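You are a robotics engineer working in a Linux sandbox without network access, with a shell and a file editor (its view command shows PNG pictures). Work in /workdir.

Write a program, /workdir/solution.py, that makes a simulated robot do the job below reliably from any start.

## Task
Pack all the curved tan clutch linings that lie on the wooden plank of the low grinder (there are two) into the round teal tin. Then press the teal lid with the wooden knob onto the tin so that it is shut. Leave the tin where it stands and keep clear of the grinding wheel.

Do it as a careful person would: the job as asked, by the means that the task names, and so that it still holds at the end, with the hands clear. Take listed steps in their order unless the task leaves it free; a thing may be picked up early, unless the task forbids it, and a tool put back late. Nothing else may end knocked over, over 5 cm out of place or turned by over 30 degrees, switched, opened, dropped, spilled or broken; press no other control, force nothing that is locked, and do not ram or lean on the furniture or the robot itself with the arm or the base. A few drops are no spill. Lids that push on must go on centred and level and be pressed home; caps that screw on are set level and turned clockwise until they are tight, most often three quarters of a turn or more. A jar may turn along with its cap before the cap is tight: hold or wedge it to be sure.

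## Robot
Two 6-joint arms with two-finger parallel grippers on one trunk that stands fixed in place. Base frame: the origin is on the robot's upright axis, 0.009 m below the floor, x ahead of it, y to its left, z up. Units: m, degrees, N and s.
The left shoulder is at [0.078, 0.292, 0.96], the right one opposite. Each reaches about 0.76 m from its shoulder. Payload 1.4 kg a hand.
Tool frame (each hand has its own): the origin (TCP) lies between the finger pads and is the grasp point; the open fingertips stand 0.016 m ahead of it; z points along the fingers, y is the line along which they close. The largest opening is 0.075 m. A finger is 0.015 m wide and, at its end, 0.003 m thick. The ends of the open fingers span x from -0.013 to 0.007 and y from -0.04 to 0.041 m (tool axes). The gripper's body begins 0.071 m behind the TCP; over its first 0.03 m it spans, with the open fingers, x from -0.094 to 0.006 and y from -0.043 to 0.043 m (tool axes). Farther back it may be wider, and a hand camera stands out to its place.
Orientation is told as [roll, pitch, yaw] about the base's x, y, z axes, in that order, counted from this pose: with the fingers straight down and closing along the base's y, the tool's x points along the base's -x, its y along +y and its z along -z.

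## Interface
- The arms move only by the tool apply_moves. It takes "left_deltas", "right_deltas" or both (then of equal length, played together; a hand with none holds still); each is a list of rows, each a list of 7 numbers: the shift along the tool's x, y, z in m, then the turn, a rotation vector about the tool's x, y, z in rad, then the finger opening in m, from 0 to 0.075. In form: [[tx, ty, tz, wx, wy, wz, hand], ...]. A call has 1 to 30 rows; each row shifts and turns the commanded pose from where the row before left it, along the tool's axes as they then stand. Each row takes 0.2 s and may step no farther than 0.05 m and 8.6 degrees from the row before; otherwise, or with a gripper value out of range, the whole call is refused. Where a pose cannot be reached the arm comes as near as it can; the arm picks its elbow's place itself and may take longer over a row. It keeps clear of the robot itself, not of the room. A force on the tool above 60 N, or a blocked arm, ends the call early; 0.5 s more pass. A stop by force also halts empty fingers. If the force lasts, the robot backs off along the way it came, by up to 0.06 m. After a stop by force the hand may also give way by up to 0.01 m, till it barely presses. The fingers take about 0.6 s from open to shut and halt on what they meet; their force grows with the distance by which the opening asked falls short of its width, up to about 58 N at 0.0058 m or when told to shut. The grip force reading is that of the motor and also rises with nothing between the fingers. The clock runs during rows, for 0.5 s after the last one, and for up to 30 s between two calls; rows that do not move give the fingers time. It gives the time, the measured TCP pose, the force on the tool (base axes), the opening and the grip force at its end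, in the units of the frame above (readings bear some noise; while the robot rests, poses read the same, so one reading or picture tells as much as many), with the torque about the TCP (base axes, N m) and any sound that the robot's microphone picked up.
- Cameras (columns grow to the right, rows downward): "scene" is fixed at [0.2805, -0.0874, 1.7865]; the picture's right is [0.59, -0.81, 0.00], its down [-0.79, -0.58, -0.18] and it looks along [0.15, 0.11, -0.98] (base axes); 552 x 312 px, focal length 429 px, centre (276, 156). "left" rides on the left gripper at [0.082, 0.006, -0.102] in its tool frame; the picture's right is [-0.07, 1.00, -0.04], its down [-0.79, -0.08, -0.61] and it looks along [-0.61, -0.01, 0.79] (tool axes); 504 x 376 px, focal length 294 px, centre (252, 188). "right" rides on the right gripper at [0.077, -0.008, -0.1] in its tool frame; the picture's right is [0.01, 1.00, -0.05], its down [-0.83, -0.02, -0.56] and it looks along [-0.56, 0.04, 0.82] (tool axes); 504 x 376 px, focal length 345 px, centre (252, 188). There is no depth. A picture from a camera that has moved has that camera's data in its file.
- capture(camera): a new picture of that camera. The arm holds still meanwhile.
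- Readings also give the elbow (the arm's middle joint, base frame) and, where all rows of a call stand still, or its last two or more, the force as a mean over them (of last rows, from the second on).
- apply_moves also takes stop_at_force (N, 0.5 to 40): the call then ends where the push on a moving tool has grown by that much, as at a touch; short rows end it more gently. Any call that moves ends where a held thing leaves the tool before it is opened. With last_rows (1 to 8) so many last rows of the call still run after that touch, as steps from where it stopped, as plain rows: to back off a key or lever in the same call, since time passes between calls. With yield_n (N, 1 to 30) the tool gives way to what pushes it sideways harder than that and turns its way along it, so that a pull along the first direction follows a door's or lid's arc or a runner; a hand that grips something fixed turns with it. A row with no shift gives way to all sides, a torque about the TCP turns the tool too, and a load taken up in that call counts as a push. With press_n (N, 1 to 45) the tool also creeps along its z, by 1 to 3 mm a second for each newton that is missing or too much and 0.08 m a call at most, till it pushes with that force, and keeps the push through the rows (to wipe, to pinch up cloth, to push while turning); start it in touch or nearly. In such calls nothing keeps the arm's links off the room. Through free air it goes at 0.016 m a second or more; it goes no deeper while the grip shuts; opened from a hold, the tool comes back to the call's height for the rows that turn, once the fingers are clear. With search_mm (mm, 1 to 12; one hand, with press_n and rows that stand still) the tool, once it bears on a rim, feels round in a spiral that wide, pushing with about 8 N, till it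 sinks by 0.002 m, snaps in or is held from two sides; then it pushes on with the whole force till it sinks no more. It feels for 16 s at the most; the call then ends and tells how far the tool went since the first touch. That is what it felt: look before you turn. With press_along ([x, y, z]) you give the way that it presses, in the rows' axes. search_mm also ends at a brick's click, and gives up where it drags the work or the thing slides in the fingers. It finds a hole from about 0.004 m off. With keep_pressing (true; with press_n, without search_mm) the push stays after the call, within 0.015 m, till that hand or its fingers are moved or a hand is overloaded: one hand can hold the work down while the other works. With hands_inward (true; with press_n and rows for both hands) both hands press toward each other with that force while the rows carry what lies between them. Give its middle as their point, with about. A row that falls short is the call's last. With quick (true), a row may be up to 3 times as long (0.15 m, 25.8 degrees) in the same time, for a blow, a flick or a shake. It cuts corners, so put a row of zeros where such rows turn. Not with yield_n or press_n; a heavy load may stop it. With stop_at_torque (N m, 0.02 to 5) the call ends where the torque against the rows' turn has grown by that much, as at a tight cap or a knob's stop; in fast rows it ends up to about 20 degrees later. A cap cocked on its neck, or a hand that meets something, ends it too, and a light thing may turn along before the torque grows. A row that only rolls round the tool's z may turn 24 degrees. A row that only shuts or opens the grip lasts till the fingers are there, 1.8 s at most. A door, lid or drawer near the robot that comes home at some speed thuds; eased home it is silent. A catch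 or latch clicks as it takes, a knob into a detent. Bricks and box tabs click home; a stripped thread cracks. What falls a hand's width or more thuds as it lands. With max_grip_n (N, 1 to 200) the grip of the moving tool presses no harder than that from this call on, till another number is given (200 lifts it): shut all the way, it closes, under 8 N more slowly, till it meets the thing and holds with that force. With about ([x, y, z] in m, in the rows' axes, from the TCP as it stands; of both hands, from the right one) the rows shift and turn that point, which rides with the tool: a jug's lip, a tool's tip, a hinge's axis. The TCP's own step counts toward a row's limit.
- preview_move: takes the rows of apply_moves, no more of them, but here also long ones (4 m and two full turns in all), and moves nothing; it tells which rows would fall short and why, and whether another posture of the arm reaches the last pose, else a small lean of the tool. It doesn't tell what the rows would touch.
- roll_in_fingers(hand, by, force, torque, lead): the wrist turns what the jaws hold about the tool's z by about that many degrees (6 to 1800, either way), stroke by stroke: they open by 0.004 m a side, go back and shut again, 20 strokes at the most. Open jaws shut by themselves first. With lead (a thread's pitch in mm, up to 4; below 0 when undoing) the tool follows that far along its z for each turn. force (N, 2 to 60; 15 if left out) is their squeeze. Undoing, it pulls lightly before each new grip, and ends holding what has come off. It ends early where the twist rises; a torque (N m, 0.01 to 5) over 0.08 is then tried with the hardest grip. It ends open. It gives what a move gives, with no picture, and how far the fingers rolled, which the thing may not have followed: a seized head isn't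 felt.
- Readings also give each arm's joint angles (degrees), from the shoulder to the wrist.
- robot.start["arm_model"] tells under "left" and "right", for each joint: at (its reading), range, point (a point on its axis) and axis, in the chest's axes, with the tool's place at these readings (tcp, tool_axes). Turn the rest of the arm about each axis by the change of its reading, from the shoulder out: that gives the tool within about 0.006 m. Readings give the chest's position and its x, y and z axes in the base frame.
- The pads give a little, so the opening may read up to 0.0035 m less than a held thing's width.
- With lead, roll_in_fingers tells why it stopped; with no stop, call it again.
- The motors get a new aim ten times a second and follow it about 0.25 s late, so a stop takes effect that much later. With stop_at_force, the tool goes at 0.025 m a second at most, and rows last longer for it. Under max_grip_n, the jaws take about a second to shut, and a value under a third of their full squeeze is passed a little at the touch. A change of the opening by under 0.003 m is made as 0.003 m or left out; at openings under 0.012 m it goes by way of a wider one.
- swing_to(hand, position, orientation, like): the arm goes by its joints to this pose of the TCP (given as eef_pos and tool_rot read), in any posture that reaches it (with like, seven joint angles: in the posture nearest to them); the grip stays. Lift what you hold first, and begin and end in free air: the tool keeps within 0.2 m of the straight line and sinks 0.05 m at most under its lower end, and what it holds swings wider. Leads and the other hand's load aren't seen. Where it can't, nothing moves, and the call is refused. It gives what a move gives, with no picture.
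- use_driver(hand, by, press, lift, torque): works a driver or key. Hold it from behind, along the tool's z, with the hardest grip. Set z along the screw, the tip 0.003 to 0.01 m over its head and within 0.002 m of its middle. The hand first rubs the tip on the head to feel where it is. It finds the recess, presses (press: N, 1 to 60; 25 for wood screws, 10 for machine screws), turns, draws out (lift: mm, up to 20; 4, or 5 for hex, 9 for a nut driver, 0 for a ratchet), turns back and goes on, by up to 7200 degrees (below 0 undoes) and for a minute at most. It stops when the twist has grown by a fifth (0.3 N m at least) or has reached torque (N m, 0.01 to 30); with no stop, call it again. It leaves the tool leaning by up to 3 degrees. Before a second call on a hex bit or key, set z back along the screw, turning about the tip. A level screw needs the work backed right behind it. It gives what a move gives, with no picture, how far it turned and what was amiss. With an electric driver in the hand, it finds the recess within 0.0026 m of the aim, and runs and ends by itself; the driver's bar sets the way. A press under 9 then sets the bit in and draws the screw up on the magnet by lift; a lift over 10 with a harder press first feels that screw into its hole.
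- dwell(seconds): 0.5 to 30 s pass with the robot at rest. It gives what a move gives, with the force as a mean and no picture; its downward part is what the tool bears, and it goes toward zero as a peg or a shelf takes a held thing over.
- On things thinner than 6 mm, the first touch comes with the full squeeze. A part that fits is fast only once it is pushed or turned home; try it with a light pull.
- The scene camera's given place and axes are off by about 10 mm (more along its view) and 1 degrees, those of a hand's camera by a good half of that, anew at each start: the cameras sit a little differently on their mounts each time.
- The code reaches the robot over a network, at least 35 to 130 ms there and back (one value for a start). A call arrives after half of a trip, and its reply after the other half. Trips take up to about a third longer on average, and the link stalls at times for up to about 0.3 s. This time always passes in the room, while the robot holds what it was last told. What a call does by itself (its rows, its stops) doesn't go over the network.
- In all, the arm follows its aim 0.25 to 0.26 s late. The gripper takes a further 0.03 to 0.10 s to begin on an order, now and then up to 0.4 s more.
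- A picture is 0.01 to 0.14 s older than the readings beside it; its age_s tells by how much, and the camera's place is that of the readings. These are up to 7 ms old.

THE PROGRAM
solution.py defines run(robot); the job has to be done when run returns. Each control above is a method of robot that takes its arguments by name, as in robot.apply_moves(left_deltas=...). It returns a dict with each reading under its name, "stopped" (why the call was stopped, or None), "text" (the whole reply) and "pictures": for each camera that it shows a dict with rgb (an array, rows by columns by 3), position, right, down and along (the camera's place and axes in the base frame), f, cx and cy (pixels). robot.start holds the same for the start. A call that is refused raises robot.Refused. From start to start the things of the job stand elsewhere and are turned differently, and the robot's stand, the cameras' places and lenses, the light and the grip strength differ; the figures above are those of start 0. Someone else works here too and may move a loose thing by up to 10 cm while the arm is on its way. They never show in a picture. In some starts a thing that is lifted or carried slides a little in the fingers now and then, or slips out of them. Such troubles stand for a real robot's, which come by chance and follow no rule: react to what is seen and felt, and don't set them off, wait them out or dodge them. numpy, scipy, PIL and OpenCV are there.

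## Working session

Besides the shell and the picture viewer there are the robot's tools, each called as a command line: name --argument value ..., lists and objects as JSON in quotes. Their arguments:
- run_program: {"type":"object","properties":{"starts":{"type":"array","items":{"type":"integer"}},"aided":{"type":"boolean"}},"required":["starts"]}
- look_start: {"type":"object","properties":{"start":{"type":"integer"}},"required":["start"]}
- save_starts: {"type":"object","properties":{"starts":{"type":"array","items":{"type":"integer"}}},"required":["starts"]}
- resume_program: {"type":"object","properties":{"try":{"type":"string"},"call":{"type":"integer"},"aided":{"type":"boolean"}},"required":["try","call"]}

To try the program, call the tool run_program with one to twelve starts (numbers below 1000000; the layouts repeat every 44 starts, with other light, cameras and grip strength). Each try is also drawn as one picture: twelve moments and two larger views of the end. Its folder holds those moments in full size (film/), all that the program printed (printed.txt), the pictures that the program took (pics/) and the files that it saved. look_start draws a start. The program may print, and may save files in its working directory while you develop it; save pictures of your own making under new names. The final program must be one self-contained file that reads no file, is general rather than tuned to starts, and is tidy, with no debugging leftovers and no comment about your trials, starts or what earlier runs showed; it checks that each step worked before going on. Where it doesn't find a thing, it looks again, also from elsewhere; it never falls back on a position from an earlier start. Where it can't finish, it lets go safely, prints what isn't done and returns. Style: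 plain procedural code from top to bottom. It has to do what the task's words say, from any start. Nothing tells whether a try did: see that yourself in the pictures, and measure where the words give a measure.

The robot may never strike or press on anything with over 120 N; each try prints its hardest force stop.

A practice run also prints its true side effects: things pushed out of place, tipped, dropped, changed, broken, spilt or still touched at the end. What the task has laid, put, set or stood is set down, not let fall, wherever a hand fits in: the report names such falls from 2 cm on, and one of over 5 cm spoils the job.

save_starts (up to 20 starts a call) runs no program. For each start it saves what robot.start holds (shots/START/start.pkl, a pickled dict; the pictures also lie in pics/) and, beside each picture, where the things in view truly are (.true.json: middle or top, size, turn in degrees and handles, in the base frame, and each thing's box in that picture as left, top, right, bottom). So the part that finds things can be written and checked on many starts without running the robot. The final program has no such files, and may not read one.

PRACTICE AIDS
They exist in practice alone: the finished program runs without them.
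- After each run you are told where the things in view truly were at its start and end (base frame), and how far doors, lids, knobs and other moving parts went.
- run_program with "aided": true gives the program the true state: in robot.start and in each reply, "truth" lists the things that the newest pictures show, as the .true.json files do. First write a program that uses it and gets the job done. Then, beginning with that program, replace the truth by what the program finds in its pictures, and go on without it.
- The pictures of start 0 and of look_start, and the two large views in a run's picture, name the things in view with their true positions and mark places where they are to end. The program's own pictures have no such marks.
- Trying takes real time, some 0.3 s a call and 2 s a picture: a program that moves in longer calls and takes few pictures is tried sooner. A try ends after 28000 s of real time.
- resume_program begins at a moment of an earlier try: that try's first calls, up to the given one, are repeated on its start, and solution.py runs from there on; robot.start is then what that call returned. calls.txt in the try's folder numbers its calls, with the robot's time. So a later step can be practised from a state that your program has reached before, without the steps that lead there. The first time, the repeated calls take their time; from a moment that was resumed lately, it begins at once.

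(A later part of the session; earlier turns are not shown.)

```bash
cd /workdir && cat src/p3.py
```

```text
# ---------------------------------------------------------------- linings in pictures

def arch(lengthwise, across, sink=0.0):
    """Points of a lining's back, from -1 to 1 each way, with the origin under its middle."""
    angle, radius = np.multiply(lengthwise, LINING_HALF_ARC), LINING_RADIUS - sink
    return xyz(radius * np.sin(angle), np.multiply(across, LINING_WIDTH / 2),
               radius * np.cos(angle) - LINING_RADIUS + LINING_HEIGHT)


def spot_pose(spot):
    """A spot is x, y and heading on the plank, in the grinder's frame."""
    return frame(spot * [1, 1, 0], spot * UP)


def lining_pose(w, spot, x=None):
    return thing_pose(w, "grinder", x) @ spot_pose(spot)


def add_tan_map(w, view):
    """Brightness and tan colour of each pixel, with the grey wheel as the measure of the colour cast."""
    logs = np.log(view.rgb + 8)
    tint = logs[..., :2] - logs[..., 1:]
    angle = np.linspace(0, 2 * np.pi, 60)
    face = carry(inv(camera_pose(view, w.x)) @ thing_pose(w, "grinder"),
                 HUB + xyz(-0.013, 0.075 * np.sin(angle), 0.075 * np.cos(angle)))
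    usable = in_sight(view, cover(w, view, "grinder"), face) & (sample(view.rgb, project(view, face))[:, 1] < 235)
    if usable.sum() > 8:
        view.arm.grey = np.median(sample(tint, project(view, face))[usable], 0)
    red, yellow = np.moveaxis(tint - view.arm.grey, -1, 0)
    tan = np.clip([(yellow - 0.1) / 0.14, 2 + red / 0.05, 1.5 + (yellow - red) / 0.05], 0, 1).prod(0)
    glare = np.clip((view.rgb[..., 0] / max(view.rgb[..., 0].max(), 230) - 0.88) / 0.06, 0, 1)
    view.tan = np.float32(np.dstack([logs[..., 0], 2 * yellow, np.maximum(tan, 0.6 * glare)]))
    view.depth = cover(w, view, "lining")


def lining_evidence(view, seen):
    """For poses in the camera's frame: how much a lining shows there, and what share of it is in sight."""
    border = subdivide(np.array([[-1, -1], [1, -1], [1, 1], [-1, 1], [-1, -1]]), [16, 8, 16, 8])
    middles = (border[1:] + border[:-1]) / 2
    eye = inv(seen)[..., :3, 3]
    points, outward = edge_points([arch(*border.T)], eye)
    deep, inner, outer, beyond = (
        sample(view.tan, project(view, carry(seen, probes))) for probes in
        (arch(*(middles * [0.88, 0.55]).T), points - 0.001 * outward, points + 0.001 * outward, points + 0.004 * outward))
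    step, mottle = (uniform_filter1d(np.nan_to_num(inner - other)[..., :2], 3, -2, mode="wrap") for other in (outer, deep))
    evidence = (0.32 * np.tanh(step[..., 0] / 0.12) + 0.35 * np.tanh(norm(step, axis=-1) / 0.2)
                - 0.2 * np.tanh(norm(mottle, axis=-1) / 0.2) + 0.33 * deep[..., 2] - 0.1 * beyond[..., 2])
    facing = ((arch(*middles.T, -1) - points) * unit(eye[..., None, :] - points)).sum(-1) > 0.15
    visible = facing & in_sight(view, view.depth, carry(seen, points)) & np.isfinite(evidence)
    return np.where(visible, evidence, 0).mean(-1), visible.mean(-1)


def lining_score(w, views, spots):
    poses = lining_pose(w, spots)
    evidence, share = np.sum([lining_evidence(view, inv(camera_pose(view, w.x)) @ poses) for view in views], 0)
    return evidence / (np.maximum(share, 0.6) + 0.3)


def find_linings(w, views, count):
    """Search the whole free end of the plank for up to so many linings."""
    def score(spots):
        spine = carry(lining_pose(w, spots), arch(np.linspace(-0.8, 0.8, 5), 0))
        gaps = distances(w, spine)
        free = np.min([gaps[name].min(1) for name in gaps if name != "plank"], 0) > 0.004
        outside = norm(spine[:, 2] - place_of(w, "tin"), axis=1) > TIN_RADIUS
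        return lining_score(w, views, spots) * free * outside
    w.linings = []
    spots = scatter(40000, [PLANK_LOW[0], PLANK_LOW[1], 0], [0.08, PLANK_HIGH[1], np.pi])
    spots = spots[np.argsort(np.concatenate([score(batch) for batch in np.split(spots, 80)]))[-3000:]]
    for _ in range(count):
        spot, quality = search(score, spots, [0.003, 0.003, 0.1])
        debug(f"lining {spot} {quality:.2f}")  # DEV
        if quality > 0.47:
            w.linings.append(spot)


def sight_lining(w, view, spot):
    """Correct the hand's place by where the linings show in a close picture. Tells whether this one may still be there."""
    def seen(x, spot=spot):
        return inv(camera_pose(view, x)) @ lining_pose(w, spot, x)
    def pixel(x, shift=0):
        return project(view, seen(x)[..., :3, 3] + shift)
    def score(shifts):
        evidence = sum(lining_evidence(view, frame(shifts) @ seen(w.x, each))[0] for each in w.linings)
        return evidence - 0.004 * (shifts @ inv(doubt) * shifts).sum(1)
    if lining_evidence(view, seen(w.x)[None])[1][0] < 0.35:
        return True
    slope = slopes(lambda x: seen(x)[..., :3, 3], w.x)
    doubt = slope @ w.cov @ slope.T + 0.003 ** 2 * np.eye(3)
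    shift = search(score, RANDOM.multivariate_normal(np.zeros(3), 3 * doubt, 2500), 0.002)[0]
    (evidence,), (share,) = lining_evidence(view, frame([shift]) @ seen(w.x))
    miss, slope = pixel(w.x, shift) - pixel(w.x), slopes(pixel, w.x)
    spread = slope @ w.cov @ slope.T + (0.002 * view.f / seen(w.x)[2, 3]) ** 2 * np.eye(2)
    debug(f"close look {evidence:.2f} of {share:.2f} off {norm(miss) / view.f * seen(w.x)[2, 3] * 1000:.1f} odd {np.sqrt(miss @ inv(spread) @ miss):.1f}")  # DEV
    if evidence < 0.45 * max(share, 0.3) or miss @ inv(spread) @ miss > 3.3 ** 2:
        return False
    weight = gain(w.cov, slope, 3 ** 2)
    w.x, w.cov = w.x + weight @ miss, w.cov - weight @ slope @ w.cov
    return True


# ---------------------------------------------------------------- planning

def cylinder(radial, axial, radius, low, high):
    side, end = radial - radius, np.maximum(low - axial, axial - high)
    return np.hypot(np.maximum(side, 0), np.maximum(end, 0)) + np.minimum(np.maximum(side, end), 0)


def box(points, low, high):
    x, y, z = np.moveaxis(np.maximum(low - points, points - high), -1, 0)
    outside = np.sqrt(np.maximum(x, 0) ** 2 + np.maximum(y, 0) ** 2 + np.maximum(z, 0) ** 2)
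    return outside + np.minimum(np.maximum(np.maximum(x, y), z), 0)


def distances(w, points):
    """Distance of the points from each solid that stands in the room."""
    if "grinder" not in w.things:
        return {"grinder": points[..., 2] - w.safe_height}
    local = carry(inv(thing_pose(w, "grinder")), points)
    radial = np.hypot(local[..., 1], local[..., 2] - HUB[2])
    parts = [cylinder(radial, local[..., 0], *part) for part in GRINDER_PARTS]
    gaps = {"grinder": np.min(parts, 0), "plank": box(local, PLANK_LOW, PLANK_HIGH)}
    for name, thing in w.things.items():
        if name != "grinder" and not thing.holder:
            x, y, z = np.moveaxis(carry(inv(thing_pose(w, name)), points), -1, 0)
            radial = np.hypot(x, y)
            if name == "tin":
                gaps[name] = cylinder(radial, z, TIN_RADIUS, -1, TIN_HEIGHT)
            else:
                gaps[name] = np.minimum(cylinder(radial, z, LID_RADIUS, -1, 0.022), cylinder(radial, z, 0.011, 0, LID_HEIGHT))
    if w.linings:
        gaps["lining"] = np.min([box(carry(inv(lining_pose(w, spot)), points), *LINING_BOX) for spot in w.linings], 0)
    return gaps


def room(w, arm, q, width=None, ignore=()):
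    """The arm's clearance at true joint angles: 0 is none and 1 is ample."""
    balls = np.vstack([hand_balls(arm, arm.width if width is None else width), arm.load])
    centres, radii = body(arm, q, balls)
    margins = dict(MARGINS, plank=(-0.002, np.where(radii < 0.005, 0.001, 0.01)))
    shares = [((gap - radii - arm.doubt - margins[name][0]) / (margins[name][1] - margins[name][0])).min(-1)
              for name, gap in distances(w, centres).items() if name not in ignore]
    if "other arm" not in ignore:
        other, sizes = body(arm.other, true_joints(w, arm.other), ROUGH_HAND)
        large = radii > 0.012
        large[9:20] = True
        apart = norm(centres[..., large, None, :] - other, axis=-1) - sizes - radii[large, None]
        shares.append(apart.min((-1, -2)) / 0.02)
    shares.append((norm(centres[..., :2], axis=-1) - radii - TRUNK_RADIUS).min(-1) / 0.012)
    return -np.log(np.exp(-4 * np.clip(shares, -20, 20)).sum(0)) / 4


def joints_for(w, arm, poses):
    """True joint angles for tool poses, and a penalty for those near the end of the arm's range."""
    q, spare = inverse(arm, poses)
    read = q - joint_error(w, arm, arm.q)
    slack = np.minimum(read - arm.limits[0], arm.limits[1] - read).min(-1)
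    stretch = np.interp(spare, [-1, 0.003, 0.02, 0.06], [300, 0.8, 0.3, 0])
    return q, stretch + np.interp(slack, [-10, 0.03, 0.15], [500, 0.7, 0])


def overhang(points):
    """How far points, given in the grinder's frame, lie beyond the plank's edge."""
    return np.maximum(PLANK_LOW - points, points - PLANK_HIGH)[..., :2].max(-1)


def exposure(w, arm, q):
    """How badly a carried thing would land from here, by its height and its nearness to the plank's edge."""
    if not len(arm.load):
        return np.zeros(q.shape[:-1])
    load = carry(inv(thing_pose(w, "grinder")) @ forward(arm, q), arm.load[:, :3])
    return (overhang(load).max(-1) / 0.025 + 0.5).clip(0) + load[..., 2].mean(-1) / 0.08


def escape(w, arm, pose, width, ample=2.5):
    """Short steps from a tight pose out to free air, as true joint angles."""
    path = [joints_for(w, arm, pose)[0]]
    heading, best = UP, room(w, arm, path[0], width)
    while (best < ample or eye_height(w, pose @ arm.mount) < 0.025) and len(path) < 20:
        ways = unit(heading + RANDOM.normal(size=(150, 3)) * 0.7)
        q, strain = joints_for(w, arm, frame(0.007 * ways) @ pose)
        rooms = room(w, arm, q, width) - strain
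        pick = np.argmax(np.minimum(rooms, min(best + 1, ample + 0.5)) + ways @ (0.15 * heading + 0.1 * UP) - 0.6 * exposure(w, arm, q))
        heading, best, pose = ways[pick], rooms[pick], frame(0.007 * ways[pick]) @ pose
        path.append(q[pick])
    return path


def route(w, arm, goal, width):
    """A clear path to a tool pose, as true joint angles, or None. Its one bend is a point of the direct way, shifted."""
    out, back = escape(w, arm, tool_pose(w, arm), width), escape(w, arm, goal, width)
    a, b = out[-1], back[-1]
    enough = min(2, room(w, arm, np.array([a, b]), width).min() - 0.2)
    def bends(c):
        return joints_for(w, arm, frame(c[..., :3]) @ forward(arm, a + (b - a) * c[..., 3:].clip(0, 1)))
    def legs(via):
        return np.concatenate([np.linspace(a, via, 20), np.linspace(via, b, 20)])
    def score(c):
        via, strain = bends(c)
        rooms = room(w, arm, legs(via), width)
        return (np.minimum(rooms.min(0), enough) + np.mean(0.15 * np.minimum(rooms, 5) - 0.7 * exposure(w, arm, legs(via)), 0)
                - 0.2 * (norm(via - a, axis=1) + norm(via - b, axis=1)) - (strain - 0.7).clip(0))
    via = (a + b) / 2
    if room(w, arm, legs(via), width).min() < enough:
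        options = scatter(400, [-0.2, -0.2, -0.05, 0], [0.2, 0.2, 0.25, 1])
        options[:, :3] *= RANDOM.random((400, 1))
        via = bends(search(score, options, [0.015, 0.015, 0.015, 0.1], 2)[0])[0]
    debug(f"route {len(out)} {len(back)} enough {enough:.1f} got {room(w, arm, legs(via), width).min():.1f} ends {room(w, arm, np.array(out), width).min():.1f} {room(w, arm, np.array(back), width).min():.1f}")  # DEV
    return out + [via] + back[::-1] if room(w, arm, legs(via), width).min() >= min(0.7, enough) else None


def downward(heading, pitch, roll=0.0):
    """Tool orientations: the fingers point down, pitched towards the heading and rolled about it."""
    return frame(turn=along(heading, UP)) @ frame(turn=along(roll, X)) @ frame(turn=along(np.pi - pitch, Y))


def pin(turned, tool_point, place):
    """Shift tool poses so that a point of the tool lies at a place."""
    return frame(place) @ turned @ frame(-np.asarray(tool_point))


# ---------------------------------------------------------------- moving

def take_readings(w, reply):
    for arm in w.arms:
        arm.q = inverse(arm, read_pose(reply, arm.hand))[0]
        arm.width = reply[arm.hand + "_width"]
    w.heard += str(reply.get("heard") or "")


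def in_steps(arm, path, pace):
    """Fill in a path of joint angles so that the tool goes no farther than the pace from one to the next."""
    shifts, turns = steps_between(forward(arm, path))
    return subdivide(path, 1 + np.int32(np.maximum(norm(shifts, axis=1), 0.3 * norm(turns, axis=1)) / pace))


def send(w, arm, aims, **options):
    """Command these joint angles, one a row. If they are cut short, the arm is told to stay where it is."""
    shifts, turns = steps_between(forward(arm, in_steps(arm, np.array([arm.aim, *aims]), 0.035)))
    rows = np.column_stack([shifts, turns, np.full(len(turns), arm.grip)]).tolist()
    arm.aim = aims[-1]
    for first in range(0, len(rows), 30):
        reply = w.robot.apply_moves(**{arm.hand + "_deltas": rows[first:first + 30]}, **options)
        take_readings(w, reply)
        if reply.get("heard"): debug(f"HEARD {reply['heard']}")  # DEV
        if reply["stopped"] or "out of reach" in reply["text"]:
            debug(f"STOPPED {reply['stopped']} {[l for l in reply['text'].splitlines() if 'out of reach' in l]}")  # DEV
            arm.aim = arm.q
            with suppress(w.robot.Refused):
                take_readings(w, w.robot.swing_to(hand=arm.hand, position=reply[arm.hand + "_eef_pos"],
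                                                  orientation=reply[arm.hand + "_tool_rot"],
                                                  like=reply[arm.hand + "_joint angles"]))
            return False
    return True


def follow(w, arm, path):
    """Go through true joint angles, slowly where it is tight. The command leads each joint by its friction."""
    path = np.array([true_joints(w, arm), *path])
    rooms = room(w, arm, path)
    wheel_gap(w, arm, path)  # DEV
    paces = np.interp(np.minimum(rooms[:-1], rooms[1:]), [1, 3], [0.008, 0.025])
    read = np.array([arm.q] + [q - joint_error(w, arm, q - path[0] + arm.q) for q in path[1:]])
    leads = arm.lead + lead_for(arm, arm.lift)
    lead, turning, aims, driven = np.clip(arm.aim - arm.q, *leads), arm.q, [], np.zeros(6, bool)
    for target in in_steps(arm, read, paces)[1:]:
        moves = abs(target - turning) > DEAD_BAND
        arm.rising = np.where(moves, target > turning, arm.rising).astype(int)
        turning = np.where(moves, target, turning)
        lead = np.where(moves, leads[arm.rising, range(6)], lead)
        driven |= moves
        aims.append(target + lead)
    if not send(w, arm, aims):
        return False
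    arm.lead[arm.rising[driven], driven] += 0.3 * (read[-1] - arm.q)[driven].clip(-0.012, 0.012)
    arm.lead = arm.lead.clip(along([-2.2, 0.3], FRICTION), along([-0.3, 2.2], FRICTION))
    return True


def glide(w, arm, goal, within=0.002, blocked=0.014):
    """Go straight to a near pose and correct what is left over. Tells whether the hand got there."""
    for _ in range(4):
        here = tool_pose(w, arm)
        (shift,), (turn,) = steps_between(np.array([here, goal]))
        debug(f"  glide {(goal - here)[:3, 3].round(4) * 1000} {np.degrees(norm(turn)):.1f}")  # DEV
        if max(norm(shift), 0.1 * norm(turn)) < within:
            break
        shares = np.linspace(0, 1, 2 + int(norm(shift) / 0.008))[1:]
        poses = here @ frame(along(shares, shift), along(shares, turn))
        if not follow(w, arm, inverse(arm, poses)[0]) or norm((goal - tool_pose(w, arm))[:3, 3]) > blocked:
            debug(f"BLOCKED {(goal - tool_pose(w, arm))[:3, 3].round(4) * 1000}")  # DEV
            return False
    return True


def travel(w, arm, goal, width=None):
    """Go to a pose by a clear path. The fingers narrow once they are in free air, and widen only on arrival."""
    width = arm.grip if width is None else width
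    if width < arm.grip:
        out = escape(w, arm, tool_pose(w, arm), arm.width)
        if len(out) > 1 and not follow(w, arm, out):
            return False
        set_fingers(w, arm, width, max_grip_n=200)
    path = route(w, arm, goal, arm.width)
    if path is None or not follow(w, arm, path):
        return False
    if width > arm.grip:
        set_fingers(w, arm, width)
    return True


def set_fingers(w, arm, width, **options):
    arm.grip = width
    send(w, arm, [arm.aim] * 2, **options)


def rest(w, arm):
    """Draw the hand back in front of its own shoulder."""
    goal = pin(downward(0, 0), [0, 0, 0], arm.point[0] + [0.28, 0, -0.03])
    if norm((tool_pose(w, arm) - goal)[:3, 3]) > 0.04:
        travel(w, arm, goal, OPEN)


# ---------------------------------------------------------------- looking

def capture(w, camera):
    return w.robot.capture(camera=camera)["pictures"][camera]


def look(w, arm, view=None):
    """Take a hand picture and learn from it; its `found` names the things that were seen."""
    view = view or read_view(capture(w, arm.hand))
    for each in w.arms:
        note_posture(w, each)
    view.arm, view.q, view.slot = arm, arm.q, arm.slots[-1]
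    view.arms = [(each, each.q, each.slots[-1], each.width) for each in w.arms]
    before = tool_pose(w, arm)  # DEV
    view.found = {name for name in ("grinder", "tin", "lid") if name in w.things and track(w, view, name)}
    for name in ("lid", "tin", "grinder"):
        if name not in w.things:
            if view.found and discover(w, view, name):
                view.found.add(name)
        elif name not in view.found and track(w, view, name, 0 if name == "grinder" or w.things[name].holder else 0.04):
            debug(f"second search found {name}")  # DEV
            view.found.add(name)
    over_rim = eye_height(w, camera_pose(view, w.x)) > TIN_HEIGHT + 0.01
    if over_rim and not arm.doubt and "tin" in w.things and not together(w, w.x) and track(w, view, "rim"):
        view.found.add("tin")
    if len(view.found) > 1:
        arm.doubt = 0
    if "grinder" in w.things:
        add_tan_map(w, view)
    debug(f"look {arm.hand} {sorted(view.found)} hand shift {(tool_pose(w, arm) - before)[:3, 3].round(4) * 1000}", w, view)  # DEV
    return view


def unblocked(w, eyes, points, ignore):
    """Which of the points can be seen from each of the eyes."""
    rays = np.linspace(points, eyes[:, None], 20, axis=-2)[..., 1:-4, :]
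    gaps = [gap.min(-1) for name, gap in distances(w, rays).items() if name not in ("plank", "lining", *ignore)]
    return np.min(gaps, 0) > 0.004 if gaps else np.ones(rays.shape[:2], bool)


def viewpoint(w, arm, points, elevation, distance, ignore=(), avoid=()):
    """A tool pose whose camera sees the points past its fingers, from about this elevation and distance."""
    middle = points.mean(0)
    def poses(c):
        return pin(downward(*c.T[:3]), carry(arm.mount, xyz(c.T[3], c.T[4], 1) * c[:, 5:]), middle)
    def score(c):
        camera = poses(c) @ arm.mount
        eye = camera[:, :3, 3]
        x, y, z = np.moveaxis(carry(inv(camera), points), -1, 0)
        inside = np.clip(np.min([arm.field[0] - abs(x / z), arm.field[1] + y / z, -0.05 - y / z], 0) / 0.1, -1, 1)
        seen = np.minimum(inside, unblocked(w, eye, points, ignore))
        q, strain = joints_for(w, arm, poses(c))
        stale = sum(np.maximum(1 - norm(eye - old, axis=1) / 0.12, 0) for old in avoid)
        return (4 * seen.mean(1) + np.minimum(room(w, arm, q, OPEN), 3) - 3 * strain - stale
                - 3 * abs(np.arcsin(unit(eye - middle)[:, 2]) - elevation) - 6 * abs(c[:, 5] - distance)
                - 0.1 * norm(q - arm.q, axis=1))
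    low = [-2.5, -0.5, -0.6, -0.3, -0.4, distance - 0.02]
    high = [2.5, 1.2, 0.6, 0.3, -0.2, distance + 0.12]
    best = search(score, scatter(1000, low, high), [0.2, 0.15, 0.15, 0.08, 0.04, 0.02], 5)[0]
    return poses(best[None])[0]


def look_around(w, views, wanted):
    """Look from one new place after another until each of the wanted things has been seen twice."""
    eyes, first = [], len(views)
    for arm in (w.arms[0], w.arms[0], w.arms[1]) * 3:
        middle = carry(thing_pose(w, "grinder"), PLANK_END)[0] if "grinder" in w.things else place_of(w, "lid")
        around = middle + polar(0.13, np.arange(8)[:, None] * np.pi / 4, [0, 0.1]).reshape(-1, 3)
        rest(w, arm.other)
        travel(w, arm, viewpoint(w, arm, around, 0.8, 0.36, ("grinder", "tin", "lid"), eyes), OPEN)
        views.append(look(w, arm))
        eyes.append(camera_pose(views[-1], w.x)[:3, 3])
        if all(sum(name in view.found for view in views[first:]) > 1 for name in wanted):
            return
    raise Stuck("could not find the " + ", ".join(wanted))


def survey(w):
    """Calibrate both hand cameras, and find the lid, the tin and the grinder."""
    for arm in w.arms:
        rest(w, arm)
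        calibrate_mount(arm, [read_view(w.robot.start["pictures"][arm.hand]), read_view(capture(w, arm.hand))])
    place = find_lid(capture(w, "scene"))
    for arm, side in zip(w.arms * 2, (0.05, -0.05, 0.3, -0.3)):
        if place is None:
            ahead = [0.6, side, 0.5] + polar(0.15, np.arange(8) * np.pi / 4, 0)
            rest(w, arm.other)
            travel(w, arm, viewpoint(w, arm, ahead, 0.9, 0.5, ["grinder"]))
            place = find_lid(capture(w, arm.hand))
    if place is None:
        raise Stuck("the lid was not found")
    slot = add_unknowns(w, np.zeros((6, 0)), [*place, 0, 0, 0], [0.025, 0.025, 0.05, 0, 0, 0])
    w.things["lid"] = Record(slot=slot, holder=None)
    views = []
    look_around(w, views, ["lid", "tin", "grinder"])
    return views


def look_for_linings(w, views, count):
    """Look over the plank from further places until so many linings are seen on it."""
    grid = xyz(np.linspace(-0.17, -0.03, 5)[:, None], np.linspace(-0.09, 0.09, 6), 0.01).reshape(-1, 3)
    eyes = []
    for arm in (w.arms[1], w.arms[1], w.arms[0], w.arms[1], w.arms[0]):
        points = carry(thing_pose(w, "grinder"), grid)
        points = points[cdist(points, [place_of(w, "tin"), place_of(w, "lid")]).min(1) > 0.06]
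        rest(w, arm.other)
        travel(w, arm, viewpoint(w, arm, points, 0.95, 0.27, avoid=eyes), OPEN)
        views.append(look(w, arm))
        eyes.append(camera_pose(views[-1], w.x)[:3, 3])
        views = [view for view in views if view.found and hasattr(view, "tan")]
        if len(eyes) > 1:
            find_linings(w, views, count)
            if len(w.linings) == count:
                return
```

```bash
cd /workdir && cat src/p4.py src/p5.py src/p9.py
```

```text
# ---------------------------------------------------------------- packing the linings

PINCH = np.array([-0.001, 0, 0.008])  # where the fingertips meet a lining, in the tool frame
ABOVE = frame(0.012 * UP)
BRINK = 0.012  # a lining with a foot this near the plank's edge may tip over it


def pinch_pose(grasp, width):
    """Tool poses in a lining's frame for grasps: heading, pitch, roll, and shift along and across the lining."""
    heading, pitch, roll, lengthwise, across = grasp.T[:5]
    turned = downward(heading, pitch, roll)
    tips = xyz([0.006, 0.006, -0.007, -0.007], np.array([1, -1, 1, -1]) * (width / 2 + 0.002), 0.016)
    return pin(turned, PINCH, xyz(lengthwise, across, 0.002 - carry(turned, tips - PINCH)[..., 2].min(-1)))


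def squared(spot, grasp):
    """The spot that a lining takes as the closing fingers turn and centre it."""
    heading, _, _, lengthwise, across = grasp.T[:5]
    old, turn = spot[..., 2], np.arctan(np.tan(heading))
    return spot + polar(lengthwise, old, turn) + polar(across, old + np.pi / 2, 0) - polar(lengthwise, old + turn, 0)


def brink(spot):
    """How far a lining's outer foot is beyond the plank's edge."""
    return overhang(carry(spot_pose(spot), arch([-1, 1], 0))).max(-1)


def pinch_score(w, arm, spot, grasps, width, ignore=("other arm",)):
    """Up to 1.3 for a roomy, square and level grasp. Near the plank's edge it must be steep and not move the lining outward."""
    poses = lining_pose(w, spot) @ pinch_pose(grasps, width)
    q, strain = joints_for(w, arm, np.array([poses, ABOVE @ poses]))
    askew, rolled = np.sin(grasps[:, 0]) ** 2, np.square(grasps[:, 2] * (width + 0.02) / 0.016)
    after = squared(spot, grasps)
    risk_now, risk_after = ((1 + brink(each) / BRINK).clip(0) for each in (spot, after))
    outward = (0.3 + (overhang(after) - overhang(spot)) / 0.004).clip(0)
    return (np.minimum(room(w, arm, q, width, ignore).min(0), 1.3) - strain[0] - askew * (0.6 + 2.5 * askew)
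            - rolled * (0.2 + rolled) - np.square(grasps[:, [1, 3, 4]] / [3.2, 0.025, 0.01]).sum(1)
            - risk_after ** 2 - np.minimum(risk_now, 1) * (outward ** 2 + 0.4 * grasps[:, 1] ** 2))


def first_guesses(w, arm, spot, roll):
    """Random grasps of a lining, as far as possible within the arm's reach."""
    grasps = scatter(4000, [-np.pi, -0.5, -roll, -0.008, 0], [np.pi, 1.4, roll, 0.008, 0])
    strain = joints_for(w, arm, lining_pose(w, spot) @ pinch_pose(grasps, 0))[1]
    return grasps[np.argsort(strain > 0.7, kind="stable")[:700]]


def best_of(plans):
    """The best plan; an arm counts for less after each miss."""
    return max(plans, key=lambda plan: plan.quality - 0.25 * plan.arm.misses)


def plan_pinch(w, arm, spot, width):
    """The best grasp of a lining with this arm and opening."""
    grasp, quality = search(lambda grasps: pinch_score(w, arm, spot, grasps, width),
                            first_guesses(w, arm, spot, 0.2), [0.1, 0.1, 0.06, 0.003, 0.001], 6)
    return Record(arm=arm, spot=spot, width=width, poses=pinch_pose(grasp[None], width), quality=quality, grasp=grasp)


def plan_slide(w, arm, spot, side):
    """The short way to one side, in a lining's frame, after which this arm can best pinch it."""
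    def ways(c):
        return polar(c[..., 5], side * np.pi / 2 + 0.4 * np.tanh(c[..., 6]), 0)
    def score(c):
        spots = spot + carry(frame(turn=spot * UP), ways(c))
        gaps = distances(w, carry(lining_pose(w, spots), arch([-1, 0, 1], 0)))
        astray = np.max([brink(spots), -gaps["tin"].min(1), -gaps["lid"].min(1)], 0) + 0.016
        across = 0.003 - box(carry(pinch_pose(c, 0.034), hand_balls(arm, 0.034)[:, :3]), *LINING_BOX).min(1)
        ease = pinch_score(w, arm, spots, c, 0.034, ["other arm", "lining"])
        return np.minimum(ease, 0.9) - 150 * (astray.clip(0) + across.clip(0)) - 4 * abs(c[:, 5] - 0.015)
    options = np.hstack([first_guesses(w, arm, spot, 0.2), scatter(700, [0.015, -1], [0.04, 1])])
    best, quality = search(score, options, [0.1, 0.1, 0.06, 0.003, 0, 0.006, 0.6], 8, 0.75)
    return Record(arm=arm, way=ways(best), quality=quality)


def push_poses(grasp, way):
    """Poses of the shut fingers that slide a lining along a way: beside it, halfway, at the end, and drawn back."""
    ahead, over = np.sign(way * Y), frame(0.004 * UP) @ pinch_pose(grasp, 0)
    finger = subdivide(FINGER_OUTLINE - OPEN / 2 * Y, [8, 20, 1, 4, 30])
    points = carry(over, np.vstack([finger, finger * [1, -1, 1]]))
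    front = np.where(points[..., 2] < LINING_HEIGHT - points[..., 0] ** 2 / (2 * LINING_RADIUS), points @ ahead, -1).max(-1)
    touch = frame(along(-front - LINING_WIDTH / 2, ahead)) @ over
    return np.array([frame(shift) @ touch for shift in (-0.006 * ahead, way / 2, way, way - 0.006 * ahead + 0.012 * UP)])


def plan_push(w, arm, spot, slide):
    """How this arm best makes a slide. Its quality is that of the pinch afterwards, less any lack of room."""
    def score(grasps):
        poses = push_poses(grasps, slide.way)
        q, strain = joints_for(w, arm, lining_pose(w, spot) @ np.array([ABOVE @ poses[0], *poses]))
        clear = np.interp(room(w, arm, q, 0, ["other arm", "lining"]).min(0), [-20, 0.2, 0.7, 1.3], [-80, -1, -0.2, 0])
        lengthwise, across, _ = carry(poses[0], 0.016 * UP)[:, 0].T
        return clear - strain.max(0) - 8 * (abs(across) - 0.018) - (lengthwise / 0.027) ** 4
    grasp, quality = search(score, first_guesses(w, arm, spot, 0.7), [0.15, 0.1, 0.1, 0.004, 0], 8, 0.75)
    return Record(arm=arm, spot=spot, width=0, poses=push_poses(grasp, slide.way), quality=slide.quality + quality,
                  outcome=spot + carry(frame(turn=spot * UP), slide.way)[0])


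def best_push(w, spot):
    slides = [best_of(plan_slide(w, arm, spot, side) for arm in w.arms) for side in (-1, 1)]
    return best_of(plan_push(w, arm, spot, slide) for arm in w.arms for slide in slides)


def reach_lining(w, plan):
    """Bring the fingertips down beside a lining in stages, unless a look on the way shows that it is no longer there."""
    arm = plan.arm
    rest(w, arm.other)
    for ample in (6, 2.5, 0):
        stop = ABOVE @ lining_pose(w, plan.spot) @ plan.poses[0]
        if ample:
            stop = forward(arm, escape(w, arm, stop, plan.width, ample)[-1])
        if not (travel(w, arm, stop, plan.width) and sight_lining(w, look(w, arm), plan.spot)):
            return False
    return glide(w, arm, lining_pose(w, plan.spot) @ plan.poses[0], 0.0015, 0.009)


def push_lining(w, plan):
    if reach_lining(w, plan):
        poses = lining_pose(w, plan.spot) @ plan.poses[1:]
        plan.spot[:] = plan.outcome
        follow(w, plan.arm, inverse(plan.arm, poses[:2])[0])
        peek(w, plan.arm)  # DEV
        follow(w, plan.arm, inverse(plan.arm, poses[2:])[0])


def draw_in(w, arm):
    """Move the open fingers a little towards the plank's middle, so that the outer one meets the lining first."""
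    here = tool_pose(w, arm)
    across = unit(here[:3, 1] * [1, 1, 0])
    inward = across * np.sign(across @ (carry(thing_pose(w, "grinder"), PLANK_END)[0] - here[:3, 3]))
    for pose in frame(along([0.006, 0.004, 0.002], inward)) @ here:
        if room(w, arm, inverse(arm, pose)[0], ignore=["lining", "tin", "plank"]) > 0.6:
            glide(w, arm, pose, 0.0015)
            break


def holds(arm):
    return arm.grip == 0 and 0.002 < arm.width < 0.036


def pick_lining(w, plan):
    arm = plan.arm
    if not reach_lining(w, plan):
        return False
    after = squared(plan.spot, plan.grasp)
    arm.held = inv(tool_pose(w, arm)) @ lining_pose(w, after)
    if max(brink(plan.spot), brink(after)) > -BRINK:
        draw_in(w, arm)
    peek(w, arm)  # DEV
    set_fingers(w, arm, 0, max_grip_n=12)
    debug(f"width {arm.width}")  # DEV
    if not holds(arm):
        set_fingers(w, arm, plan.width)
        return False
    back = arch(np.linspace(-0.95, 0.95, 7)[:, None], [-0.8, 0.8], 0.002).reshape(-1, 3)
    if arm.width < LINING_WIDTH / 2:  # it has rolled onto one of its sides
        x, y, z = back.T
        back = np.vstack([xyz(x, side * (z - z.max()), y + LINING_WIDTH / 2) for side in (-1, 1)])
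    arm.source = tool_pose(w, arm)
    arm.load = np.column_stack([carry(arm.held, back), np.full(len(back), 0.002)])
    w.linings = [spot for spot in w.linings if spot is not plan.spot]
    peek(w, arm)  # DEV
    return True


def let_go(w, arm):
    arm.load, arm.lift = NO_LOAD, 0
    set_fingers(w, arm, max(arm.width, 0.02) + 0.012)


def clings(w, arm):
    """Whether the lining that was let go still shows on one of the open fingers."""
    view = look(w, arm)
    shifts = RANDOM.normal(size=(1000, 3)) * [0.002, 0.001, 0.002] + along(RANDOM.choice([-0.006, 0.006], 1000), Y)
    turns = RANDOM.normal(size=(1000, 3)) * 0.06
    evidence, share = lining_evidence(view, inv(arm.mount) @ frame(shifts) @ arm.held @ frame(turn=turns))
    debug(f"CLING {(evidence / (share + 0.15)).max():.2f}")  # DEV
    return (evidence / (share + 0.15)).max() > 0.5


def lay_in_tin(w, arm, floor):
    """Lower the held lining until it is at the given height in the tin. Tells whether it was let go there."""
    lining, balls = arm.load[:, :3], np.vstack([hand_balls(arm, 0.032), arm.load])
    balls = balls[balls[:, 3] < 0.005]
    def poses(c):
        return pin(downward(*c.T[:3]), lining.mean(0), place_of(w, "tin") + c[..., 3:])
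    def score(c):
        q, strain = joints_for(w, arm, poses(c))
        points = carry(poses(c), balls[:, :3]) - place_of(w, "tin")
        wall = cylinder(-norm(points[..., :2], axis=-1), points[..., 2], -TIN_RADIUS, -1, TIN_HEIGHT) - balls[:, 3]
        clear = np.min([wall.min(1) / 0.007, room(w, arm, q, 0.032, ["tin"]),
                        room(w, arm, joints_for(w, arm, raised @ poses(c))[0], 0.032)], 0)
        return (np.minimum(clear, 1.5) + 80 * wall[:, -len(lining):].min(1) - strain - 60 * c[:, 5]
                - 300 * np.maximum(floor - points[..., 2].min(1), 0) - 0.05 * norm(q - arm.q, axis=1))
    raised = frame((TIN_HEIGHT + 0.014 - floor) * UP)
    for aside in (0, 0, 0.008, -0.008):
        options = scatter(2000, [-2.5, -0.3, -0.3, 0, 0, 0.015], [2.5, 0.9, 0.3, 0, 0, 0.035])
        best, quality = search(score, options, [0.15, 0.1, 0.1, 0.003, 0.003, 0.003])
        debug(f"lay {best} {quality:.2f}")  # DEV
        best[3:] += polar(aside, best[0], 0)
        tin = place_of(w, "tin")
        if not (holds(arm) and quality > 0 and travel(w, arm, raised @ poses(best))):
            continue
        if "tin" not in look(w, arm).found or norm(place_of(w, "tin") - tin) > 0.01:
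            continue
        laid = glide(w, arm, raised @ poses(best), 0.003) and glide(w, arm, poses(best), 0.003) and holds(arm)
        if laid:
            peek(w, arm)  # DEV
            let_go(w, arm)
        glide(w, arm, raised @ poses(best), 0.01)
        loosen(w, "tin", 0.001 if laid else 0.005)
        if laid:
            for depth in (floor - 0.002, floor + 0.002):
                if clings(w, arm):
                    glide(w, arm, frame(-depth * UP) @ poses(best), 0.01)
                    glide(w, arm, raised @ poses(best), 0.01)
                else:
                    break
            return True
    put_back(w, arm)
    return False


def put_back(w, arm):
    """Set down what the hand still holds where it was picked up."""
    if holds(arm):
        travel(w, arm, frame(0.002 * UP) @ arm.source)
    let_go(w, arm)


def tin_fill(w, arm):
    """Look into the tin: the share of its floor that is covered by something warmer in colour than its metal."""
    floor = polar(np.sqrt(np.linspace(0.02, 1, 20))[:, None] * 0.042, np.arange(40) * np.pi / 20, 0.008).reshape(-1, 3)
    eyes = []
    for _ in range(3):
        travel(w, arm, viewpoint(w, arm, place_of(w, "tin") + floor[-40::5], 1.3, 0.2, ["tin"], eyes), OPEN)
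        view = look(w, arm)
        eyes.append(camera_pose(view, w.x)[:3, 3])
        if "tin" in view.found:
            points = carry(inv(camera_pose(view, w.x)), place_of(w, "tin") + floor)
            warmth = np.log(sample(view.rgb, project(view, points)) + 8) @ [1, 0, -1]
            debug(f"FILL {np.mean(warmth > np.nanpercentile(warmth, 30) + 0.25):.2f}")  # DEV
            return np.mean(warmth > np.nanpercentile(warmth, 30) + 0.25)
    raise Stuck("the tin was lost from sight")


def pack_linings(w, views):
    """Pinch the linings one by one and lay them in the tin; one that is hemmed in is first pushed into the open."""
    fill = 0.05
    for _ in range(10):
        look_for_linings(w, views, 2 - w.packed)
        if not w.linings:
            raise Stuck("a lining was not found")
        pinches = [best_of(plan_pinch(w, arm, spot, width) for arm in w.arms for width in (0.032, 0.046)) for spot in w.linings]
        pinch = max(pinches, key=lambda plan: min(plan.quality, 0.5) + norm(plan.spot[:2]))
        debug(f"pinch {pinch.spot} {pinch.arm.hand} {pinch.width} {pinch.grasp} {pinch.quality:.2f}")  # DEV
        push = best_push(w, pinch.spot) if pinch.quality < 0.2 else pinch
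        if push.quality > pinch.quality + 0.4:
            debug(f"PUSH {push.arm.hand} {push.outcome} [] {push.quality:.2f}")  # DEV
            push_lining(w, push)
        elif pinch.quality < -0.5:
            raise Stuck("a lining cannot be reached without touching the wheel")
        elif pick_lining(w, pinch):
            w.heard = ""
            laid = lay_in_tin(w, pinch.arm, 0.007 + 0.006 * w.packed)
            seen = tin_fill(w, pinch.arm)
            if seen > fill + 0.04 or laid and "thud" not in w.heard:
                w.packed, fill = w.packed + 1, seen
                pinch.arm.misses = pinch.arm.other.misses = 0
        else:
            pinch.arm.misses += 1
        if w.packed == 2:
            return
        views = []
    raise Stuck("a lining could not be picked up")


# ---------------------------------------------------------------- shutting the tin

def lid_fit(w):
    """How far the lid is off the tin's axis, how high its lower edge is over the rim, and its tilt."""
    lid = thing_pose(w, "lid")
    offset = lid[:3, 3] - place_of(w, "tin")
    debug(f"  fit {((offset - TIN_HEIGHT * UP) * 1000).round(1)} tilt {np.degrees(lid[:2, 2]).round(1)}")  # DEV
    return norm(offset[:2]), offset[2] - TIN_HEIGHT, norm(lid[:2, 2])


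def lid_is_on(w, depth):
    offset, height, tilt = lid_fit(w)
    return offset < 0.006 and height < depth and tilt < 0.08


def knob_pose(lid, hold):
    """Tool poses that hold a lid: heading, pitch, roll, and the knob's depth in the fingers."""
    return lid @ pin(downward(*hold.T[:3]), xyz(-0.003, 0, hold.T[3]), KNOB_HEIGHT * UP)


def plan_hold(w, arm):
    """The most upright hold on the knob that also reaches the tin; its last number is the turn on the way."""
    skirt = place_of(w, "lid") + polar(LID_RADIUS, np.arange(8) * np.pi / 4, 0.012)
    def score(holds):
        poses = knob_pose(thing_pose(w, "lid"), holds)
        q, strain = joints_for(w, arm, poses)
        shut = frame(place_of(w, "tin") + (TIN_HEIGHT + LID_HOME - 0.005) * UP, along(holds[:, 4], UP))
        q_tin, strain_tin = joints_for(w, arm, knob_pose(shut, holds))
        q_above = joints_for(w, arm, frame(0.03 * UP) @ poses)[0]
        clear = room(w, arm, np.array([q, q_above, q_tin]), 0.045, ["other arm", "lid"]).min(0)
        seen = unblocked(w, (poses @ arm.mount)[:, :3, 3], skirt, ["lid"]).mean(1)
        return (np.minimum(clear, 1.8) + seen - strain - strain_tin - abs(holds[:, 1] - 0.15) - (holds[:, 2] / 0.1) ** 2
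                - ((holds[:, 3] - 0.005) / 0.005) ** 2 - 0.3 * abs(holds[:, 4]) - 0.5 * abs(q_tin[:, 4] - np.pi / 2))
    hold, quality = search(score, scatter(2000, [-2, 0, 0, 0.005, -0.5], [2, 1.3, 0, 0.008, 0.5]), [0.1, 0.1, 0.02, 0.001, 0.1])
    return Record(arm=arm, hold=hold, quality=quality)


def take_lid(w, arm, hold):
    """Grip the lid by its knob; from then on its pose rides with the hand."""
    def goal(height=0.0):
        return frame(height * UP) @ knob_pose(thing_pose(w, "lid"), hold)
    rest(w, arm.other)
    if not travel(w, arm, forward(arm, escape(w, arm, goal(0.03), 0.045, 5)[-1]), 0.045):
        return False
    found, place = look(w, arm).found, place_of(w, "lid")
    if not travel(w, arm, goal(0.03)):
        return False
    for _ in range(2):
        found |= look(w, arm).found
        if "lid" not in found or norm(place_of(w, "lid") - place) > 0.02:
            return False
        if not glide(w, arm, goal()):
            return False
    set_fingers(w, arm, 0, max_grip_n=200)
    debug(f"knob width {arm.width}")  # DEV
    if not holds(arm):
        let_go(w, arm)
        return False
    note_posture(w, arm)
    lid, arm.source = w.things["lid"], tool_pose(w, arm)
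    lid.anchor = inv(arm.source)
    rim = carry(lid.anchor @ thing_pose(w, "lid"), polar(LID_RADIUS - 0.003, np.arange(32) * np.pi / 16, 0.004))
    lid.holder, arm.lift, arm.load = arm, LID_WEIGHT, np.column_stack([rim, np.full(len(rim), 0.004)])
    loosen(w, "lid", 0.002, 0.002, 0.04)
    return True


def lid_goal(w, arm, height, short, dip, turn=0.0):
    """The tool pose that holds the lid this high over the rim, this short of the tin's axis, its near edge dipped."""
    lid, tin = thing_pose(w, "lid"), place_of(w, "tin")
    out = unit((tin - arm.point[0]) * [1, 1, 0])
    tilted = frame(turn=dip * np.cross(out, UP)) @ frame(turn=turn * UP) @ frame(turn=np.cross(lid[:3, 2], UP))
    return pin(tilted, lid[:3, 3], tin + (TIN_HEIGHT + height) * UP - short * out) @ tool_pose(w, arm)


def watch_tin(w, arm, avoid=()):
    """Bring the hand's camera to a side view of the tin."""
    wall = place_of(w, "tin") + polar(0.055, np.arange(8)[:, None] * np.pi / 4, [0, 0.08]).reshape(-1, 3)
    travel(w, arm, viewpoint(w, arm, wall, 0.35, 0.24, ("tin", "lid"), avoid), OPEN)


def see_lid_and_tin(w, arm):
    """Look with both hands until the free one has seen the tin and the held lid."""
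    eyes = []
    for _ in range(4):
        if not holds(arm):
            break
        loosen(w, "lid", 0.003, 0.003, 0.05)
        loosen(w, "tin", 0.003)
        look(w, arm)
        view = look(w, arm.other)
        if {"lid", "tin"} <= view.found:
            return True
        eyes.append(camera_pose(view, w.x)[:3, 3])
        watch_tin(w, arm.other, eyes)
    return False


def seat_lid(w, arm, turn):
    """Carry the lid to the tin, hook its near edge over the rim, and lay it level until it sits."""
    glide(w, arm, frame(0.02 * UP) @ tool_pose(w, arm), 0.012)
    if not (holds(arm) and travel(w, arm, frame(0.02 * UP) @ lid_goal(w, arm, *LID_STROKE[0], turn))):
        return False
    watch_tin(w, arm.other)
    levelled = False
    for _ in range(12):
        if not see_lid_and_tin(w, arm):
            break
        offset, height, tilt = lid_fit(w)
        stroke = np.array([lid_goal(w, arm, *stage) for stage in LID_STROKE])
        if offset < 0.006 and height + LID_RADIUS * tilt < -0.0025:
            if tilt < 0.06 or levelled:
                return True
            levelled = follow(w, arm, [inverse(arm, lid_goal(w, arm, -0.008, 0, 0))[0]])
        elif height < 0.007:
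            glide(w, arm, frame(0.025 * UP) @ tool_pose(w, arm), 0.012)
        elif norm((stroke[0] - tool_pose(w, arm))[:3, 3]) > 0.005:
            glide(w, arm, stroke[0])
        else:
            debug("STROKE")  # DEV
            follow(w, arm, inverse(arm, stroke[1:])[0])
    glide(w, arm, frame(0.025 * UP) @ tool_pose(w, arm), 0.012)
    return False


def press_lid(w, arm):
    """Press straight down, harder and harder until the lid snaps home, then ease off."""
    loose, start = arm.aim, forward(arm, arm.q)
    def push(force):
        return send(w, arm, np.linspace(arm.aim, loose - lead_for(arm, force), 9)[1:])
    w.heard = ""
    for force in (5, 10, 15, 20, 26, 33, 42):
        if not push(force):
            return
        debug(f"press {force} moved {((forward(arm, arm.q) - start)[:3, 3] * 1000).round(1)} F {LOG[-1][2][arm.hand + '_wrist_force']}")  # DEV
        if "snap" in w.heard or norm((forward(arm, arm.q) - start)[:2, 3]) > 0.005 + 0.0004 * force:
            break
    push(2)


def release_lid(w, arm):
    """Open the fingers. A lid that has slipped out of them has to be found anew."""
    pose = thing_pose(w, "lid")
    del w.things["lid"]
    if holds(arm):
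        slot = add_unknowns(w, np.zeros((6, len(w.x))), [*pose[:3, 3], *np.cross(UP, pose[:3, 2])],
                            [0.003, 0.003, 0.004, 0.06, 0.06, 0])
        w.things["lid"] = Record(slot=slot, holder=None)
    loosen(w, "tin", 0.003)
    let_go(w, arm)
    glide(w, arm, frame(0.03 * UP) @ tool_pose(w, arm), 0.012)


def shut_tin(w):
    for _ in range(6):
        plan = best_of(plan_hold(w, arm) for arm in w.arms)
        arm, seated = plan.arm, lid_is_on(w, -0.005)
        debug(f"hold {arm.hand} {plan.hold} {plan.quality:.2f}")  # DEV
        if take_lid(w, arm, plan.hold):
            if seated or seat_lid(w, arm, plan.hold[4]):
                press_lid(w, arm)
            elif holds(arm):
                travel(w, arm, frame(0.002 * UP) @ arm.source)
            release_lid(w, arm)
        else:
            arm.misses += 1
        rest(w, arm)
        watch_tin(w, arm.other)
        if not {"lid", "tin"} <= look(w, arm.other).found:
            look_around(w, [], ["lid", "tin"])
        if lid_is_on(w, LID_HOME + (0.004 if "snap" in w.heard.split("pop")[-1] else -0.0005)):
            return
    raise Stuck("the lid did not go home")


# ---------------------------------------------------------------- the job

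def begin(robot):
    left, right = (read_arm(robot.start, hand) for hand in ("left", "right"))
    left.other, right.other = right, left
    lowest = min(robot.start["left_eef_pos"][2], robot.start["right_eef_pos"][2])
    return Record(robot=robot, arms=[left, right], things={}, linings=[], packed=0, heard="",
                  x=np.zeros(0), cov=np.zeros((0, 0)), safe_height=lowest - 0.08)


def run(robot):
    w = begin(robot)
    try:
        pack_linings(w, survey(w))
        shut_tin(w)
        print("Both linings are in the tin and its lid is pressed home.")
    except (Stuck, robot.Refused) as trouble:
        print(f"Not done: {trouble}. {w.packed} of 2 linings are packed and the tin is not shut.")
    for arm in w.arms:
        with suppress(robot.Refused):
            if holds(arm):
                put_back(w, arm)
            rest(w, arm)
```

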